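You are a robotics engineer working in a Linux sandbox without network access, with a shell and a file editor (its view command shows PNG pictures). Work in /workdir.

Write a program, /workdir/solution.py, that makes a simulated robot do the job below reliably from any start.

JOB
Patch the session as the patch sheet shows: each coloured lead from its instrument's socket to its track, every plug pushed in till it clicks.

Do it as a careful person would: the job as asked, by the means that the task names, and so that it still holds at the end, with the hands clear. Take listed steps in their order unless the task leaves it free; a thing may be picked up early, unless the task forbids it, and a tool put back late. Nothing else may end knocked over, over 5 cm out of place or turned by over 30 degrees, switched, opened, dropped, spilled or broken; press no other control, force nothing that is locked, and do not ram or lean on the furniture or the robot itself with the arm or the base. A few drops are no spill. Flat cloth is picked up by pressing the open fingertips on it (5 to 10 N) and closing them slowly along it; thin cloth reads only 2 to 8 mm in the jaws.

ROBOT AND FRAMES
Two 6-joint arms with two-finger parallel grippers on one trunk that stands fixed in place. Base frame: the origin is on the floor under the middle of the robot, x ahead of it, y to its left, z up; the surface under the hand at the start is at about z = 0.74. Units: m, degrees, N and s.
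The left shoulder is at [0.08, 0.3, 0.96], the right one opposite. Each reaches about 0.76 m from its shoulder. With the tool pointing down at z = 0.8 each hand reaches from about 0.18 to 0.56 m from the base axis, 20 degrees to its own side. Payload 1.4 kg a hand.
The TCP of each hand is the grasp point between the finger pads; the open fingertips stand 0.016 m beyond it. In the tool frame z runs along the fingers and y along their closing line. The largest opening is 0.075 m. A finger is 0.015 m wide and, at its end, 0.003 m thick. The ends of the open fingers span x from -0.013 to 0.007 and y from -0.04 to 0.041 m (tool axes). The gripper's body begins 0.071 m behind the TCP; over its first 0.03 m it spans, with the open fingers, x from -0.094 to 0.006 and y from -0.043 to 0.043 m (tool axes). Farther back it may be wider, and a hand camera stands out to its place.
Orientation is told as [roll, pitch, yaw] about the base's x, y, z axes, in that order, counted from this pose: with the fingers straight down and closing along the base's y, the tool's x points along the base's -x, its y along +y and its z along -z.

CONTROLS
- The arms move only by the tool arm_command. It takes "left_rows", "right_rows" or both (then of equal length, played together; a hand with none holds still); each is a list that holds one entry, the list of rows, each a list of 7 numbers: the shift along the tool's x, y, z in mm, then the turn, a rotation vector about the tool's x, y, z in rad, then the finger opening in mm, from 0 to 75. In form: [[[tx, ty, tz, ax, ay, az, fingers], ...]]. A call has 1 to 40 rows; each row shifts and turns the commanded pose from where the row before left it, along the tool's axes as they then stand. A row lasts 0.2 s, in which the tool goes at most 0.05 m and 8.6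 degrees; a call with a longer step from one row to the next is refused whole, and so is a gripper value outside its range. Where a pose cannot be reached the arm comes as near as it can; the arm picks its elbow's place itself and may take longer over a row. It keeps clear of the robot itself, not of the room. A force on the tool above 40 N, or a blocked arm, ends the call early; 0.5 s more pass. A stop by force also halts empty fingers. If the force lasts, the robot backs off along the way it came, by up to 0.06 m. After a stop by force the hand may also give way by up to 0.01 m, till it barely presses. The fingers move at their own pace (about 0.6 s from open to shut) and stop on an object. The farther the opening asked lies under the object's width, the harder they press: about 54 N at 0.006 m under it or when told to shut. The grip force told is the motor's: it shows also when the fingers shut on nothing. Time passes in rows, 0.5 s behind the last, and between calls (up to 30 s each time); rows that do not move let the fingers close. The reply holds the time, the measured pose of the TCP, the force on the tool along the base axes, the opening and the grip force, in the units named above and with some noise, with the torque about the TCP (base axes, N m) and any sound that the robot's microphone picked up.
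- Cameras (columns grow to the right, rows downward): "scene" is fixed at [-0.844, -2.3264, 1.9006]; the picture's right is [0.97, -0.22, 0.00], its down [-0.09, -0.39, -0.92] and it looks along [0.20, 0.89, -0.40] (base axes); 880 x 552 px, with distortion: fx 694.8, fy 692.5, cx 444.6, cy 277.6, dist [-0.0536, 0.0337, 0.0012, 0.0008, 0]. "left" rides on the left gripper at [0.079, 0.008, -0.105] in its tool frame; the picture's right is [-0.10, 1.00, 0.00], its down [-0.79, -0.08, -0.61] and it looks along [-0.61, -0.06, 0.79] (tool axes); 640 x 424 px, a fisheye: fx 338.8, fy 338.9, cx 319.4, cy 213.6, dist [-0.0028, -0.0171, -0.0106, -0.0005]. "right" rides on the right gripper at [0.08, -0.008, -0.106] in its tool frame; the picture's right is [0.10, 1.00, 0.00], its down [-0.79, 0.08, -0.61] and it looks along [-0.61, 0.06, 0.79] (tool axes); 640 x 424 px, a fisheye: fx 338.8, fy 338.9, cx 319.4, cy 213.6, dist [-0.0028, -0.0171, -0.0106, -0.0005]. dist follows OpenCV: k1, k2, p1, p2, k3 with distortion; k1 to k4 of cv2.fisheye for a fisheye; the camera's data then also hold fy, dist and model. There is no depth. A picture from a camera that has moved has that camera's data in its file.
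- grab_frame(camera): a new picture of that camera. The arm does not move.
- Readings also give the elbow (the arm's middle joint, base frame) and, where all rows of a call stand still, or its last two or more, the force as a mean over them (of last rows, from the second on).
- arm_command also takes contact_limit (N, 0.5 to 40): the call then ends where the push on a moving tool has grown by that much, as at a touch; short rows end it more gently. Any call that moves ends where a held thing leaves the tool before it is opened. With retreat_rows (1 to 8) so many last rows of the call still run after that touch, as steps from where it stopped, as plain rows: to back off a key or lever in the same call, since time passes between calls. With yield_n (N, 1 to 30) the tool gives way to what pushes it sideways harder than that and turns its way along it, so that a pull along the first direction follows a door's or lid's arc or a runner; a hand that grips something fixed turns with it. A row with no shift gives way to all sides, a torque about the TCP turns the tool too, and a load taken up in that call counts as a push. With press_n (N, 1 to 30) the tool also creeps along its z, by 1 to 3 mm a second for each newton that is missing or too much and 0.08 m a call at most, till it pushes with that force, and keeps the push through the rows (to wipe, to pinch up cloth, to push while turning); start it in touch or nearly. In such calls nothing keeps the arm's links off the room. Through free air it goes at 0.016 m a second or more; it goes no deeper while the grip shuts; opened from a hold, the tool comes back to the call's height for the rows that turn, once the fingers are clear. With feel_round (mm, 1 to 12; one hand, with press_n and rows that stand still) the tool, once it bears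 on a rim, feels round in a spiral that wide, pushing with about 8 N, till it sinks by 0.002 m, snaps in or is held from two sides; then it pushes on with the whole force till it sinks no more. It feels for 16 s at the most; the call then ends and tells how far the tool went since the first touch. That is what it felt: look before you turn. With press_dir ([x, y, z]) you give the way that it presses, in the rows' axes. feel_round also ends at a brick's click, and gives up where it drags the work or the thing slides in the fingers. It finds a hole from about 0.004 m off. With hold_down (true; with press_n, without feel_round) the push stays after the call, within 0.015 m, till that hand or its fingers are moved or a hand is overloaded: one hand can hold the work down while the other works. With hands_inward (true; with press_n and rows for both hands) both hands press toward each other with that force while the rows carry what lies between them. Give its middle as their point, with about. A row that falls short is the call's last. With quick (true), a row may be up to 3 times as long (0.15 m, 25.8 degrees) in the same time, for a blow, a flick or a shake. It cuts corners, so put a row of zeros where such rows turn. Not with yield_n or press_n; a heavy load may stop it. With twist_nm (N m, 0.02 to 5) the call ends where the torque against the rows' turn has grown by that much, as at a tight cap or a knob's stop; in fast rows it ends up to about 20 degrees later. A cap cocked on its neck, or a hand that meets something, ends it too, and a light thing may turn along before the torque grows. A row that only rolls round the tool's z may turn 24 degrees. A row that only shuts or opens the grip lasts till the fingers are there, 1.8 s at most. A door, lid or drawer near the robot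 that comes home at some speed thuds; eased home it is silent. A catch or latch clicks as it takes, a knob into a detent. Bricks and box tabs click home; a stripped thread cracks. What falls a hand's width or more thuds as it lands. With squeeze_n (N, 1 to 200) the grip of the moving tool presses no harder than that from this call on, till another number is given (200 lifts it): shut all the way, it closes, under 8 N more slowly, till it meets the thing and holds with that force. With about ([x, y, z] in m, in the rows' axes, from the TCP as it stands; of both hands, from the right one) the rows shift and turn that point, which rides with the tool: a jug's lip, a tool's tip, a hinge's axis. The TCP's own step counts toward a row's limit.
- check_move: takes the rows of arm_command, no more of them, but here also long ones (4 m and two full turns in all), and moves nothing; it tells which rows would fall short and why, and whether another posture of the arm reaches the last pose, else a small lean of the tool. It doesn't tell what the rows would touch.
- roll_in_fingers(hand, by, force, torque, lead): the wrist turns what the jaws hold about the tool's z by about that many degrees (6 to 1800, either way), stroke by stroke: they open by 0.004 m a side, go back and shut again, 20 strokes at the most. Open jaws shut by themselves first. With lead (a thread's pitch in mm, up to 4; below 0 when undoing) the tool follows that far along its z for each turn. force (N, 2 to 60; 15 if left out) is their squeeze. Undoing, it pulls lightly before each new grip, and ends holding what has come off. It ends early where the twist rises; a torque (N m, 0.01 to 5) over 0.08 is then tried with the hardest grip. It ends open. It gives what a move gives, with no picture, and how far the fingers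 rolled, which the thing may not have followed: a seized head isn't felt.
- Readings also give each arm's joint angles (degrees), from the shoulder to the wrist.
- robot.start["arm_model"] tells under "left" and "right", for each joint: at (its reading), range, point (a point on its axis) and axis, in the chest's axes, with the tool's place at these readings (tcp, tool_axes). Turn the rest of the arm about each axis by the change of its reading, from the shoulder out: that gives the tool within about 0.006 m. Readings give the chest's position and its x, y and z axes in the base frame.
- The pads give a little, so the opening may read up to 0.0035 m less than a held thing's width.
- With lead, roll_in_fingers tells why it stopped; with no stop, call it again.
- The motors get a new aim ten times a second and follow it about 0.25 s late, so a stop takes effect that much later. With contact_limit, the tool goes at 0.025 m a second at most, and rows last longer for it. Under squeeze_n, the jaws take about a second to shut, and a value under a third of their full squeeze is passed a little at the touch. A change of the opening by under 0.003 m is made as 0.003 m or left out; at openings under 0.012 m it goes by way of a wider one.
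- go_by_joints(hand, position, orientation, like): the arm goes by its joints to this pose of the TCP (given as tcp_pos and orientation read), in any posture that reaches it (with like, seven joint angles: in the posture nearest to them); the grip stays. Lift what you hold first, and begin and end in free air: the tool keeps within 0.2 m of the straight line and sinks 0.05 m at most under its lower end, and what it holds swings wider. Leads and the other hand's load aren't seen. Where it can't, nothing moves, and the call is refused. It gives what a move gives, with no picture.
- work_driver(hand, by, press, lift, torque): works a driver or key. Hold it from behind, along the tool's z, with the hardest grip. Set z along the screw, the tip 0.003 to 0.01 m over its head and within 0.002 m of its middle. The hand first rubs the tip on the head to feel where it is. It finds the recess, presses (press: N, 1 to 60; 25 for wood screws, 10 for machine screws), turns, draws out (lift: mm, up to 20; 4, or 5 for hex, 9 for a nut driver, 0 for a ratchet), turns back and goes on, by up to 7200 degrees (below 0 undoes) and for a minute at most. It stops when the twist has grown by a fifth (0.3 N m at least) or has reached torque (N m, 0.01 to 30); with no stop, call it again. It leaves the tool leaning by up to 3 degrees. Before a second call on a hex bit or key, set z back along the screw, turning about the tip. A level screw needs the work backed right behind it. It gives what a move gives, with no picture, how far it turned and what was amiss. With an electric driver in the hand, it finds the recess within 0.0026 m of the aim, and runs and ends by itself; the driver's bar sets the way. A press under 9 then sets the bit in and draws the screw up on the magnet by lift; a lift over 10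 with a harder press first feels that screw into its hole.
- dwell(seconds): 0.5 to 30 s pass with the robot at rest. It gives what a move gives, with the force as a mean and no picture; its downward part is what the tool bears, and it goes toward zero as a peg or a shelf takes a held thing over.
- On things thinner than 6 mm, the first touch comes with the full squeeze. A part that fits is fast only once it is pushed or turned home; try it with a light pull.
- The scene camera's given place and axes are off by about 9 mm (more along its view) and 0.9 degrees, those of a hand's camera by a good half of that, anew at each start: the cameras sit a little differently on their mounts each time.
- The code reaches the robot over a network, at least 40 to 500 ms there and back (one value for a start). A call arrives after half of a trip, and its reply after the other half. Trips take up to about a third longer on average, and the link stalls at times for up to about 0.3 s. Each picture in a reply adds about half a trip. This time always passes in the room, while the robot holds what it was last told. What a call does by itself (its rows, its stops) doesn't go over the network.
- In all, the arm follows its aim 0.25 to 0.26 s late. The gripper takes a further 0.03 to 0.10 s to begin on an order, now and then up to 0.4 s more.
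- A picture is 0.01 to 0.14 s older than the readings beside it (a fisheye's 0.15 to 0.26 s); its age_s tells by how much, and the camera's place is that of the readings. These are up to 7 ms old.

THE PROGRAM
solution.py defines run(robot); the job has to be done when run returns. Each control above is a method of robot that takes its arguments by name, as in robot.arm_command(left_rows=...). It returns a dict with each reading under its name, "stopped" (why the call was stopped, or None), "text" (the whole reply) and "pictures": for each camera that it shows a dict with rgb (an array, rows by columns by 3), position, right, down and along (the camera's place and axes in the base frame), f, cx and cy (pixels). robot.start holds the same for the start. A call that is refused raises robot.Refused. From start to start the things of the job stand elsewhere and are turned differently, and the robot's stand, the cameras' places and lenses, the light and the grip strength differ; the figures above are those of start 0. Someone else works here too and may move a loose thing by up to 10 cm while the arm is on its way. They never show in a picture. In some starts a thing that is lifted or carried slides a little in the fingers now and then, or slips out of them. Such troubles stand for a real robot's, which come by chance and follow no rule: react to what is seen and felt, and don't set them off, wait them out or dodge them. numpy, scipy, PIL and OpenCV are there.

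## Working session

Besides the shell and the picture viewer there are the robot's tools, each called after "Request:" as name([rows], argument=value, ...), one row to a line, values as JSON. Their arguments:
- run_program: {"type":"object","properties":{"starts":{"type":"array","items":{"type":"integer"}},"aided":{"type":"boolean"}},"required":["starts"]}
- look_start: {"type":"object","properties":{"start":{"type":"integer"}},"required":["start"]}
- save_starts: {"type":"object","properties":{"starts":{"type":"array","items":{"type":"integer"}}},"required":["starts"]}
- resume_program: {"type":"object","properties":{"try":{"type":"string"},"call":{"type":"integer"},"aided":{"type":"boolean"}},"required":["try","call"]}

Start 0 reads:
time_s: 0.0
left_tcp_pos: [0.3084, 0.2992, 1.0145]
left_orientation: [-0.1, -0.2, -0.2]
left_wrist_force: [0.2, -0.6, 0.2]
left_torque: [-0.06, 0.02, 0.02]
left_grip_width: 0.0749
left_gripper_force: 0.0
left_joint angles: [0.1, 4.6, 0.0, 91.9, 83.3, 89.9, -0.1]
left_elbow: [0.101, 0.3003, 1.223]
right_tcp_pos: [0.3237, -0.3157, 1.0143]
right_orientation: [0.3, 0.4, 0.2]
right_wrist_force: [0.2, 0.3, 0.0]
right_torque: [-0.01, -0.01, -0.01]
right_grip_width: 0.0749
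right_gripper_force: 0.0
right_joint angles: [-3.0, 8.6, 0.0, 87.5, 84.2, 89.7, -3.2]
right_elbow: [0.1189, -0.3029, 1.2211]
chest position: [0.0001, 0.0001, 0.96]
chest axes: [[1.0, -0.0004, 0.0], [0.0004, 1.0, 0.0], [0.0, 0.0, 1.0]]
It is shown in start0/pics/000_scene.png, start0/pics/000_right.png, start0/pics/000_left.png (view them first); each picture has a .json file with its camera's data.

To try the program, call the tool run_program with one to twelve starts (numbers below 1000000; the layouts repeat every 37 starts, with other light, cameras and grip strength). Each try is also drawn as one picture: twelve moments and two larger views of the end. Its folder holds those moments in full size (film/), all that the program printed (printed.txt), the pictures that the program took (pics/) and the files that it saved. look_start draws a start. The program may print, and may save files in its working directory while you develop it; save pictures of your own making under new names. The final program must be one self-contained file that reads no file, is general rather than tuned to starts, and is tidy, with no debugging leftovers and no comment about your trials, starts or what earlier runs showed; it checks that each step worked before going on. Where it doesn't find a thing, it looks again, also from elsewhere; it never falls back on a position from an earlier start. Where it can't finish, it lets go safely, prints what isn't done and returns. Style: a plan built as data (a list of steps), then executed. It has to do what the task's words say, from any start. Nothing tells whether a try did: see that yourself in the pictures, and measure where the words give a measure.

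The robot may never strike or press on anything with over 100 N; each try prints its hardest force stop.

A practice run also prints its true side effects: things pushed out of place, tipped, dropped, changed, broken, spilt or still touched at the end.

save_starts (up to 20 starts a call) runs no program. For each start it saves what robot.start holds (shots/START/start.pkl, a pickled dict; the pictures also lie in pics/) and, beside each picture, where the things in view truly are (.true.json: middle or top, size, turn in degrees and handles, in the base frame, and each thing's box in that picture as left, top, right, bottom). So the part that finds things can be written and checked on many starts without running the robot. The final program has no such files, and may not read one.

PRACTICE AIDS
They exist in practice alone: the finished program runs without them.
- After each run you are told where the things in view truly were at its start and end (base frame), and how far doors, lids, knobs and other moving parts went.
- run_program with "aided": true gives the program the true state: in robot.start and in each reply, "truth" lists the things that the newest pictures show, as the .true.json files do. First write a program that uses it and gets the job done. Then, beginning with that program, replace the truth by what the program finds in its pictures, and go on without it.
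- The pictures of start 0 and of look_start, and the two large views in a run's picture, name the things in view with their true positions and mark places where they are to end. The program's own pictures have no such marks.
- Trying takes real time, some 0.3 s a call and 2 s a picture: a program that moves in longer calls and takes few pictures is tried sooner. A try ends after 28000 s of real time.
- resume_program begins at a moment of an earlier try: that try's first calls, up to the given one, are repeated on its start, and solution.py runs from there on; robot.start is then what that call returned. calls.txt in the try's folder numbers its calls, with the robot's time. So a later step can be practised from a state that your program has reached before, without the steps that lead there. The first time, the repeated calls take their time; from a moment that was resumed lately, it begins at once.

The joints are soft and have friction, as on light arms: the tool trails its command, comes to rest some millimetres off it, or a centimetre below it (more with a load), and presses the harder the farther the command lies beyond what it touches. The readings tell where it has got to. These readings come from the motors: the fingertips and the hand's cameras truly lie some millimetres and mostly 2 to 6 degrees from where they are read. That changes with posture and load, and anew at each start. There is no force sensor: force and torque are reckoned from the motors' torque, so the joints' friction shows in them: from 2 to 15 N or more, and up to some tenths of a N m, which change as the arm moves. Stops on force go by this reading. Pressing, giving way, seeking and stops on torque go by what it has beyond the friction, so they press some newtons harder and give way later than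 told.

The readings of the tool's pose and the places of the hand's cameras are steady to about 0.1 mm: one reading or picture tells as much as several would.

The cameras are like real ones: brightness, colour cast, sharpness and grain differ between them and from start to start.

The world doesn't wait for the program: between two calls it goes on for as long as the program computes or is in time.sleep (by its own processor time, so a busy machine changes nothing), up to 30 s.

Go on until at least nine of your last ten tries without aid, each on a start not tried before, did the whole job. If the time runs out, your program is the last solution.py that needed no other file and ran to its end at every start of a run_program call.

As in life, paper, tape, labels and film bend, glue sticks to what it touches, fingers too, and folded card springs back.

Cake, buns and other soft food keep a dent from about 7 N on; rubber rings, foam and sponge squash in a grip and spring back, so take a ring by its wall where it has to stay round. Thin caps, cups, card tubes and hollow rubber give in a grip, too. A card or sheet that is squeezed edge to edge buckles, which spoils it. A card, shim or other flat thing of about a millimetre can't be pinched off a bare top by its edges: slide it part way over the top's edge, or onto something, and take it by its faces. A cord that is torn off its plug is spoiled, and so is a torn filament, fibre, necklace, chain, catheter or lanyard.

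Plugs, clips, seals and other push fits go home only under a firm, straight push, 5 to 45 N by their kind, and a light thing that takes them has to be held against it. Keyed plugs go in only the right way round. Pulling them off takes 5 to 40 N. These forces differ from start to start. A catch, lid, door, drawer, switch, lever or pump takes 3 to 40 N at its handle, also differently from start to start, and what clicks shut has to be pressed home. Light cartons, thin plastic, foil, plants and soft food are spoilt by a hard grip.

```bash
cd /workdir; ls -laR . | head -50; cat start0/pics/*.json; nproc; free -g
```

```text
.:
total 16
drwxr-xr-x  4 agent agent 4096 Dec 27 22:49 .
drwxr-xr-x 22 root  root  4096 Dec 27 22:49 ..
drwxr-xr-x  2 agent agent 4096 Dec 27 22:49 pics
drwxr-xr-x  3 agent agent 4096 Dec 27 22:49 start0

./pics:
total 8
drwxr-xr-x 2 agent agent 4096 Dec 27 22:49 .
drwxr-xr-x 4 agent agent 4096 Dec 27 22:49 ..

./start0:
total 12
drwxr-xr-x 3 agent agent 4096 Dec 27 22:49 .
drwxr-xr-x 4 agent agent 4096 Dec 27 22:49 ..
drwxr-xr-x 2 agent agent 4096 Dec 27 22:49 pics

./start0/pics:
total 1432
drwxr-xr-x 2 agent agent   4096 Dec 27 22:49 .
drwxr-xr-x 3 agent agent   4096 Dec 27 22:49 ..
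-rw-r--r-- 1 agent agent    279 Jan  1  1970 000_left.json
-rw-r--r-- 1 agent agent 362482 Jan  1  1970 000_left.png
-rw-r--r-- 1 agent agent    277 Jan  1  1970 000_right.json
-rw-r--r-- 1 agent agent 382146 Jan  1  1970 000_right.png
-rw-r--r-- 1 agent agent    277 Jan  1  1970 000_scene.json
-rw-r--r-- 1 agent agent 694288 Jan  1  1970 000_scene.png
{"position": [0.2291, 0.3065, 1.1191], "right": [0.1002, 0.9949, -0.0011], "down": [0.7849, -0.0784, 0.6147], "along": [0.6115, -0.0625, -0.7888], "f": 338.8, "cx": 319.4, "cy": 213.6, "fy": 338.9, "dist": [-0.0028, -0.0171, -0.0106, -0.0005], "model": "fisheye", "age_s": 0.217}{"position": [0.2448, -0.3241, 1.1226], "right": [-0.1011, 0.9948, 0.0055], "down": [0.7904, 0.077, 0.6077], "along": [0.6042, 0.0657, -0.7942], "f": 338.8, "cx": 319.4, "cy": 213.6, "fy": 338.9, "dist": [-0.0028, -0.0171, -0.0106, -0.0005], "model": "fisheye", "age_s": 0.239}{"position": [-0.844, -2.3264, 1.9006], "right": [0.9747, -0.2236, 0.0], "down": [-0.0896, -0.3903, -0.9163], "along": [0.2049, 0.8931, -0.4004], "f": 694.8, "cx": 444.6, "cy": 277.6, "fy": 692.5, "dist": [-0.0536, 0.0337, 0.0012, 0.0008, 0], "model": "radial", "age_s": 0.039}2
               total        used        free      shared  buff/cache   available
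Mem:               3           0           3           0           0           3
Swap:              0           0           0
```

View /workdir/start0/pics/000_scene.png

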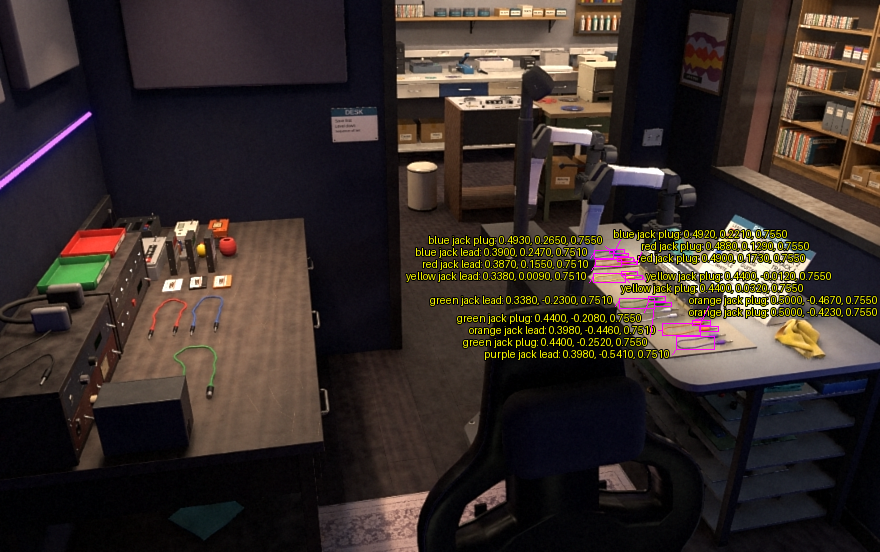

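View /workdir/start0/pics/000_left.png

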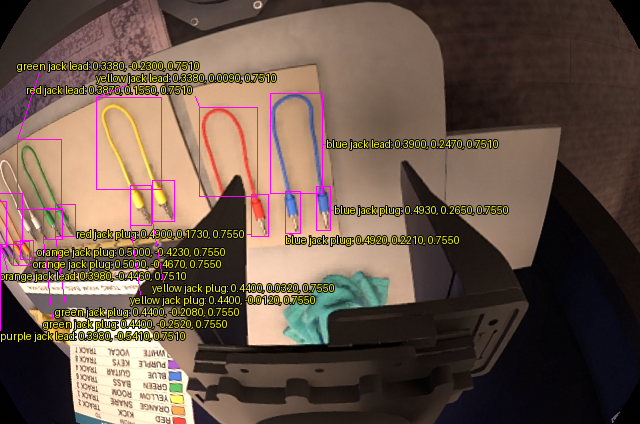

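View /workdir/start0/pics/000_right.png

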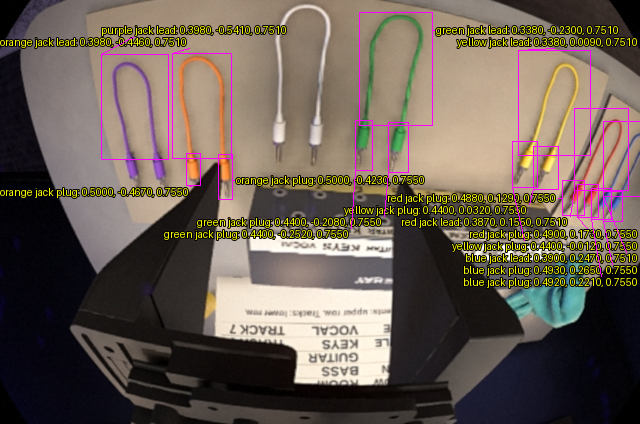

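Request:
save_starts(starts=[0,1,2,3,4,5,6,7,8,9,10,11,12,13,14,15,16,17,18,19])

```text
shots/0: start.pkl, pics/000_scene.true.json, pics/000_right.true.json, pics/000_left.true.json
shots/1: start.pkl, pics/000_scene.true.json, pics/000_right.true.json, pics/000_left.true.json
shots/2: start.pkl, pics/000_scene.true.json, pics/000_right.true.json, pics/000_left.true.json
shots/3: start.pkl, pics/000_scene.true.json, pics/000_right.true.json, pics/000_left.true.json
shots/4: start.pkl, pics/000_scene.true.json, pics/000_right.true.json, pics/000_left.true.json
shots/5: start.pkl, pics/000_scene.true.json, pics/000_right.true.json, pics/000_left.true.json
shots/6: start.pkl, pics/000_scene.true.json, pics/000_right.true.json, pics/000_left.true.json
shots/7: start.pkl, pics/000_scene.true.json, pics/000_right.true.json, pics/000_left.true.json
shots/8: start.pkl, pics/000_scene.true.json, pics/000_right.true.json, pics/000_left.true.json
shots/9: start.pkl, pics/000_scene.true.json, pics/000_right.true.json, pics/000_left.true.json
shots/10: start.pkl, pics/000_scene.true.json, pics/000_right.true.json, pics/000_left.true.json
shots/11: start.pkl, pics/000_scene.true.json, pics/000_right.true.json, pics/000_left.true.json
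shots/12: start.pkl, pics/000_scene.true.json, pics/000_right.true.json, pics/000_left.true.json
shots/13: start.pkl, pics/000_scene.true.json, pics/000_right.true.json, pics/000_left.true.json
shots/14: start.pkl, pics/000_scene.true.json, pics/000_right.true.json, pics/000_left.true.json
shots/15: start.pkl, pics/000_scene.true.json, pics/000_right.true.json, pics/000_left.true.json
shots/16: start.pkl, pics/000_scene.true.json, pics/000_right.true.json, pics/000_left.true.json
shots/17: start.pkl, pics/000_scene.true.json, pics/000_right.true.json, pics/000_left.true.json
shots/18: start.pkl, pics/000_scene.true.json, pics/000_right.true.json, pics/000_left.true.json
shots/19: start.pkl, pics/000_scene.true.json, pics/000_right.true.json, pics/000_left.true.json
```

```bash
cd /workdir; ls shots/0 shots/0/pics; cat shots/0/pics/000_right.true.json; echo; cat shots/0/pics/000_scene.true.json; python3 -c "
import pickle
s=pickle.load(open('shots/0/start.pkl','rb'))
for k,v in s.items():
    if k=='pictures':
        for c,p in v.items(): print(c,{a:(b.shape if hasattr(b,'shape') else b) for a,b in p.items()})
    else: print(k,v)
"; python3 --version; pip list 2>/dev/null
```

```text
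shots/0:
pics
start.pkl

shots/0/pics:
000_left.json
000_left.png
000_left.true.json
000_right.json
000_right.png
000_right.true.json
000_scene.json
000_scene.png
000_scene.true.json
{"time_s": 0.0, "things": [{"name": "red jack lead", "centre": [0.387, 0.155, 0.751], "corners": [[0.454, 0.13, 0.755], [0.456, 0.174, 0.755], [0.336, 0.173, 0.75], [0.335, 0.142, 0.75]], "top_z": 0.755, "box": [574, 108, 628, 190]}, {"name": "red jack plug", "centre": [0.49, 0.173, 0.755], "size": [0.014, 0.014, 0.07], "yaw": -92.0, "tilt": 90, "foot_top_z": [0.748, 0.762], "box": [577, 184, 598, 217]}, {"name": "red jack plug", "centre": [0.488, 0.129, 0.755], "size": [0.014, 0.014, 0.07], "yaw": -92.0, "tilt": 90, "foot_top_z": [0.748, 0.762], "box": [562, 180, 584, 215]}, {"name": "orange jack lead", "centre": [0.398, -0.446, 0.751], "corners": [[0.344, -0.463, 0.75], [0.466, -0.467, 0.755], [0.466, -0.423, 0.755], [0.348, -0.431, 0.75]], "top_z": 0.755, "box": [172, 53, 231, 158]}, {"name": "orange jack plug", "centre": [0.5, -0.423, 0.755], "size": [0.014, 0.014, 0.07], "yaw": -90.0, "tilt": 90, "foot_top_z": [0.748, 0.762], "box": [218, 154, 232, 199]}, {"name": "orange jack plug", "centre": [0.5, -0.467, 0.755], "size": [0.014, 0.014, 0.07], "yaw": -90.0, "tilt": 90, "foot_top_z": [0.748, 0.762], "box": [186, 153, 200, 185]}, {"name": "yellow jack lead", "centre": [0.338, 0.009, 0.751], "corners": [[0.285, -0.008, 0.75], [0.406, -0.012, 0.755], [0.406, 0.032, 0.755], [0.288, 0.024, 0.75]], "top_z": 0.755, "box": [518, 50, 590, 155]}, {"name": "yellow jack plug", "centre": [0.44, 0.032, 0.755], "size": [0.014, 0.014, 0.07], "yaw": -90.0, "tilt": 90, "foot_top_z": [0.748, 0.762], "box": [533, 146, 558, 189]}, {"name": "yellow jack plug", "centre": [0.44, -0.012, 0.755], "size": [0.014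, 0.014, 0.07], "yaw": -90.0, "tilt": 90, "foot_top_z": [0.748, 0.762], "box": [512, 141, 537, 187]}, {"name": "green jack lead", "centre": [0.338, -0.23, 0.751], "corners": [[0.287, -0.245, 0.75], [0.406, -0.252, 0.755], [0.406, -0.208, 0.755], [0.284, -0.213, 0.75]], "top_z": 0.755, "box": [359, 12, 432, 125]}, {"name": "green jack plug", "centre": [0.44, -0.208, 0.755], "size": [0.014, 0.014, 0.07], "yaw": -90.0, "tilt": 90, "foot_top_z": [0.748, 0.762], "box": [388, 122, 408, 172]}, {"name": "green jack plug", "centre": [0.44, -0.252, 0.755], "size": [0.014, 0.014, 0.07], "yaw": -90.0, "tilt": 90, "foot_top_z": [0.748, 0.762], "box": [355, 120, 372, 170]}, {"name": "blue jack lead", "centre": [0.39, 0.247, 0.751], "corners": [[0.458, 0.222, 0.755], [0.459, 0.266, 0.755], [0.336, 0.268, 0.75], [0.339, 0.234, 0.75]], "top_z": 0.755, "box": [603, 121, 650, 196]}, {"name": "blue jack plug", "centre": [0.493, 0.265, 0.755], "size": [0.014, 0.014, 0.07], "yaw": -92.0, "tilt": 90, "foot_top_z": [0.748, 0.762], "box": [603, 191, 622, 221]}, {"name": "blue jack plug", "centre": [0.492, 0.221, 0.755], "size": [0.014, 0.014, 0.07], "yaw": -92.0, "tilt": 90, "foot_top_z": [0.748, 0.762], "box": [591, 188, 611, 219]}, {"name": "purple jack lead", "centre": [0.398, -0.541, 0.751], "corners": [[0.344, -0.558, 0.75], [0.466, -0.562, 0.755], [0.466, -0.518, 0.755], [0.348, -0.526, 0.75]], "top_z": 0.755, "box": [101, 54, 168, 159]}]}
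{"time_s": 0.0, "things": [{"name": "red jack lead", "centre": [0.387, 0.155, 0.751], "corners": [[0.454, 0.13, 0.755], [0.456, 0.174, 0.755], [0.336, 0.173, 0.75], [0.335, 0.142, 0.75]], "top_z": 0.755, "box": [595, 259, 621, 266]}, {"name": "red jack plug", "centre": [0.49, 0.173, 0.755], "size": [0.014, 0.014, 0.07], "yaw": -92.0, "tilt": 90, "foot_top_z": [0.748, 0.762], "box": [617, 257, 633, 261]}, {"name": "red jack plug", "centre": [0.488, 0.129, 0.755], "size": [0.014, 0.014, 0.07], "yaw": -92.0, "tilt": 90, "foot_top_z": [0.748, 0.762], "box": [621, 261, 637, 264]}, {"name": "orange jack lead", "centre": [0.398, -0.446, 0.751], "corners": [[0.344, -0.463, 0.75], [0.466, -0.467, 0.755], [0.466, -0.423, 0.755], [0.348, -0.431, 0.75]], "top_z": 0.755, "box": [662, 323, 700, 335]}, {"name": "orange jack plug", "centre": [0.5, -0.423, 0.755], "size": [0.014, 0.014, 0.07], "yaw": -90.0, "tilt": 90, "foot_top_z": [0.748, 0.762], "box": [692, 320, 710, 325]}, {"name": "orange jack plug", "centre": [0.5, -0.467, 0.755], "size": [0.014, 0.014, 0.07], "yaw": -90.0, "tilt": 90, "foot_top_z": [0.748, 0.762], "box": [699, 326, 718, 331]}, {"name": "yellow jack lead", "centre": [0.338, 0.009, 0.751], "corners": [[0.285, -0.008, 0.75], [0.406, -0.012, 0.755], [0.406, 0.032, 0.755], [0.288, 0.024, 0.75]], "top_z": 0.755, "box": [593, 273, 625, 282]}, {"name": "yellow jack plug", "centre": [0.44, 0.032, 0.755], "size": [0.014, 0.014, 0.07], "yaw": -90.0, "tilt": 90, "foot_top_z": [0.748, 0.762], "box": [621, 271, 637, 275]}, {"name": "yellow jack plug", "centre": [0.44, -0.012, 0.755], "size": [0.014, 0.014, 0.07], "yaw": -90.0, "tilt": 90, "foot_top_z": [0.748, 0.762], "box": [625, 275, 642, 279]}, {"name": "green jack lead", "centre": [0.338, -0.23, 0.751], "corners": [[0.287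, -0.245, 0.75], [0.406, -0.252, 0.755], [0.406, -0.208, 0.755], [0.284, -0.213, 0.75]], "top_z": 0.755, "box": [619, 298, 654, 308]}, {"name": "green jack plug", "centre": [0.44, -0.208, 0.755], "size": [0.014, 0.014, 0.07], "yaw": -90.0, "tilt": 90, "foot_top_z": [0.748, 0.762], "box": [648, 296, 665, 301]}, {"name": "green jack plug", "centre": [0.44, -0.252, 0.755], "size": [0.014, 0.014, 0.07], "yaw": -90.0, "tilt": 90, "foot_top_z": [0.748, 0.762], "box": [654, 302, 671, 306]}, {"name": "blue jack lead", "centre": [0.39, 0.247, 0.751], "corners": [[0.458, 0.222, 0.755], [0.459, 0.266, 0.755], [0.336, 0.268, 0.75], [0.339, 0.234, 0.75]], "top_z": 0.755, "box": [594, 250, 613, 258]}, {"name": "blue jack plug", "centre": [0.493, 0.265, 0.755], "size": [0.014, 0.014, 0.07], "yaw": -92.0, "tilt": 90, "foot_top_z": [0.748, 0.762], "box": [609, 249, 624, 253]}, {"name": "blue jack plug", "centre": [0.492, 0.221, 0.755], "size": [0.014, 0.014, 0.07], "yaw": -92.0, "tilt": 90, "foot_top_z": [0.748, 0.762], "box": [613, 253, 628, 256]}, {"name": "purple jack lead", "centre": [0.398, -0.541, 0.751], "corners": [[0.344, -0.558, 0.75], [0.466, -0.562, 0.755], [0.466, -0.518, 0.755], [0.348, -0.526, 0.75]], "top_z": 0.755, "box": [676, 336, 714, 349]}]}stopped None
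text time_s: 0.0
left_tcp_pos: [0.3084, 0.2992, 1.0145]
left_orientation: [-0.1, -0.2, -0.2]
left_wrist_force: [0.2, -0.6, 0.2]
left_torque: [-0.06, 0.02, 0.02]
left_grip_width: 0.0749
left_gripper_force: 0.0
left_joint angles: [0.1, 4.6, 0.0, 91.9, 83.3, 89.9, -0.1]
left_elbow: [0.101, 0.3003, 1.223]
right_tcp_pos: [0.3237, -0.3157, 1.0143]
right_orientation: [0.3, 0.4, 0.2]
right_wrist_force: [0.2, 0.3, 0.0]
right_torque: [-0.01, -0.01, -0.01]
right_grip_width: 0.0749
right_gripper_force: 0.0
right_joint angles: [-3.0, 8.6, 0.0, 87.5, 84.2, 89.7, -3.2]
right_elbow: [0.1189, -0.3029, 1.2211]
chest position: [0.0001, 0.0001, 0.96]
chest axes: [[1.0, -0.0004, 0.0], [0.0004, 1.0, 0.0], [0.0, 0.0, 1.0]]
time_s 0.0
left_tcp_pos [0.3084, 0.2992, 1.0145]
left_orientation [-0.1, -0.2, -0.2]
left_wrist_force [0.2, -0.6, 0.2]
left_torque [-0.06, 0.02, 0.02]
left_grip_width 0.0749
left_gripper_force 0.0
left_joint angles [0.1, 4.6, 0.0, 91.9, 83.3, 89.9, -0.1]
left_elbow [0.101, 0.3003, 1.223]
right_tcp_pos [0.3237, -0.3157, 1.0143]
right_orientation [0.3, 0.4, 0.2]
right_wrist_force [0.2, 0.3, 0.0]
right_torque [-0.01, -0.01, -0.01]
right_grip_width 0.0749
right_gripper_force 0.0
right_joint angles [-3.0, 8.6, 0.0, 87.5, 84.2, 89.7, -3.2]
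right_elbow [0.1189, -0.3029, 1.2211]
chest position [0.0001, 0.0001, 0.96]
chest axes [[1.0, -0.0004, 0.0], [0.0004, 1.0, 0.0], [0.0, 0.0, 1.0]]
scene {'position': (3,), 'right': (3,), 'down': (3,), 'along': (3,), 'f': 694.8, 'cx': 444.6, 'cy': 277.6, 'fy': 692.5, 'dist': (5,), 'model': 'radial', 'age_s': 0.039, 'rgb': (552, 880, 3)}
right {'position': (3,), 'right': (3,), 'down': (3,), 'along': (3,), 'f': 338.8, 'cx': 319.4, 'cy': 213.6, 'fy': 338.9, 'dist': (4,), 'model': 'fisheye', 'age_s': 0.239, 'rgb': (424, 640, 3)}
left {'position': (3,), 'right': (3,), 'down': (3,), 'along': (3,), 'f': 338.8, 'cx': 319.4, 'cy': 213.6, 'fy': 338.9, 'dist': (4,), 'model': 'fisheye', 'age_s': 0.217, 'rgb': (424, 640, 3)}
arm_model {'left': {'at': [0.1, 4.62, 0.0, 91.89, 83.31, 89.92, -0.1], 'range': [[-148.0, 173.0], [-88.0, 118.0], [0.0, 0.0], [2.0, 175.0], [-88.0, 88.0], [2.0, 178.0], [-118.0, 118.0]], 'point': [[0.06, 0.3, -0.0409], [0.08, 0.2999, 0.0], [0.08, 0.2999, 0.0], [0.1013, 0.2999, 0.2631], [0.3515, 0.2995, 0.295], [0.3912, 0.2994, 0.2211], [0.3518, 0.2995, 0.1857]], 'axis': [[0.0, 0.0, -1.0], [0.0017, 1.0, 0.0], [0.0, 0.0, 0.0], [0.0017, 1.0, 0.0], [0.0017, 1.0, 0.0], [1.0, -0.0017, 0.0031], [-0.0031, 0.0014, 1.0]], 'slides': [False, False, False, False, False, False, False], 'tcp': [0.3082, 0.2994, 0.0545], 'tool_axes': [[-1.0, 0.0035, -0.0031], [0.0035, 1.0, -0.0014], [0.0031, -0.0014, -1.0]]}, 'right': {'at': [-3.01, 8.63, 0.0, 87.54, 84.2, 89.74, -3.2], 'range': [[-148.0, 173.0], [-88.0, 118.0], [0.0, 0.0], [2.0, 175.0], [-88.0, 88.0], [2.0, 178.0], [-118.0, 118.0]], 'point': [[0.06, -0.3, -0.0409], [0.08, -0.301, 0.0], [0.08, -0.301, 0.0], [0.1195, -0.3031, 0.261], [0.3692, -0.3163, 0.2943], [0.4082, -0.3183, 0.2201], [0.3685, -0.3161, 0.185]], 'axis': [[0.0, 0.0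, 1.0], [0.0526, 0.9986, 0.0], [0.0, 0.0, 0.0], [0.0526, 0.9986, 0.0], [0.0526, 0.9986, 0.0], [-0.9986, 0.0526, 0.0065], [-0.0062, 0.005, -1.0]], 'slides': [False, False, False, False, False, False, False], 'tcp': [0.3237, -0.3156, 0.0543], 'tool_axes': [[-1.0, -0.0033, 0.0062], [-0.0032, 1.0, 0.005], [-0.0062, 0.005, -1.0]]}}
Python 3.13.15
```

Request:
save_starts(starts=[20,21,22,23,24,25,26,27,28,29,30,31,32,33,34,35,36])

```text
shots/20: start.pkl, pics/000_scene.true.json, pics/000_right.true.json, pics/000_left.true.json
shots/21: start.pkl, pics/000_scene.true.json, pics/000_right.true.json, pics/000_left.true.json
shots/22: start.pkl, pics/000_scene.true.json, pics/000_right.true.json, pics/000_left.true.json
shots/23: start.pkl, pics/000_scene.true.json, pics/000_right.true.json, pics/000_left.true.json
shots/24: start.pkl, pics/000_scene.true.json, pics/000_right.true.json, pics/000_left.true.json
shots/25: start.pkl, pics/000_scene.true.json, pics/000_right.true.json, pics/000_left.true.json
shots/26: start.pkl, pics/000_scene.true.json, pics/000_right.true.json, pics/000_left.true.json
shots/27: start.pkl, pics/000_scene.true.json, pics/000_right.true.json, pics/000_left.true.json
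shots/28: start.pkl, pics/000_scene.true.json, pics/000_right.true.json, pics/000_left.true.json
shots/29: start.pkl, pics/000_scene.true.json, pics/000_right.true.json, pics/000_left.true.json
shots/30: start.pkl, pics/000_scene.true.json, pics/000_right.true.json, pics/000_left.true.json
shots/31: start.pkl, pics/000_scene.true.json, pics/000_right.true.json, pics/000_left.true.json
shots/32: start.pkl, pics/000_scene.true.json, pics/000_right.true.json, pics/000_left.true.json
shots/33: start.pkl, pics/000_scene.true.json, pics/000_right.true.json, pics/000_left.true.json
shots/34: start.pkl, pics/000_scene.true.json, pics/000_right.true.json, pics/000_left.true.json
shots/35: start.pkl, pics/000_scene.true.json, pics/000_right.true.json, pics/000_left.true.json
shots/36: start.pkl, pics/000_scene.true.json, pics/000_right.true.json, pics/000_left.true.json
```

```bash
cd /workdir; mkdir -p tmp; cat > tools.py <<'E'
import cv2, numpy as np
def sheet(files, out, cols=3, scale=1.0, labels=None, rot=False):
    ims=[]
    for i,f in enumerate(files):
        im=cv2.imread(f) if isinstance(f,str) else f
        if rot: im=cv2.rotate(im,cv2.ROTATE_180)
        im=cv2.resize(im,None,fx=scale,fy=scale,interpolation=cv2.INTER_AREA if scale<1 else cv2.INTER_CUBIC)
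        t=labels[i] if labels else (f[-28:] if isinstance(f,str) else str(i))
        cv2.putText(im,str(t),(4,14),cv2.FONT_HERSHEY_SIMPLEX,0.45,(0,255,255),1)
        ims.append(im)
    h=max(i.shape[0] for i in ims); w=max(i.shape[1] for i in ims)
    rows=(len(ims)+cols-1)//cols
    S=np.zeros((rows*h,cols*w,3),np.uint8)
    for i,im in enumerate(ims):
        S[i//cols*h:i//cols*h+im.shape[0], i%cols*w:i%cols*w+im.shape[1]]=im
    cv2.imwrite(out,S)
E
python3 -c "
from tools import *
sheet([f'shots/{s}/pics/000_{c}.png' for s in range(0,6) for c in ('left','right')],'tmp/a.png',cols=4,scale=0.75,rot=True)
sheet([f'shots/{s}/pics/000_scene.png' for s in range(0,6)],'tmp/b.png',cols=2,scale=1)
"; python3 -c "import cv2,scipy,numpy,PIL;print(cv2.__version__,scipy.__version__,numpy.__version__,PIL.__version__)"; fc-list | head -30; python3 -c "import torch" ; python3 -c "import sklearn"; python3 -c "import matplotlib"; which gcc g++ cc
```

```text
4.12.0 1.16.1 2.3.5 12.3.0bash: fc-list: command not found
Traceback (most recent call last):
  File "<string>", line 1, in <module>
    import torch
ModuleNotFoundError: No module named 'torch'
Traceback (most recent call last):
  File "<string>", line 1, in <module>
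    import sklearn
ModuleNotFoundError: No module named 'sklearn'
Traceback (most recent call last):
  File "<string>", line 1, in <module>
    import matplotlib
ModuleNotFoundError: No module named 'matplotlib'
which: no gcc in (/usr/local/sbin:/usr/local/bin:/usr/sbin:/usr/bin:/sbin:/bin)
which: no g++ in (/usr/local/sbin:/usr/local/bin:/usr/sbin:/usr/bin:/sbin:/bin)
which: no cc in (/usr/local/sbin:/usr/local/bin:/usr/sbin:/usr/bin:/sbin:/bin)
```

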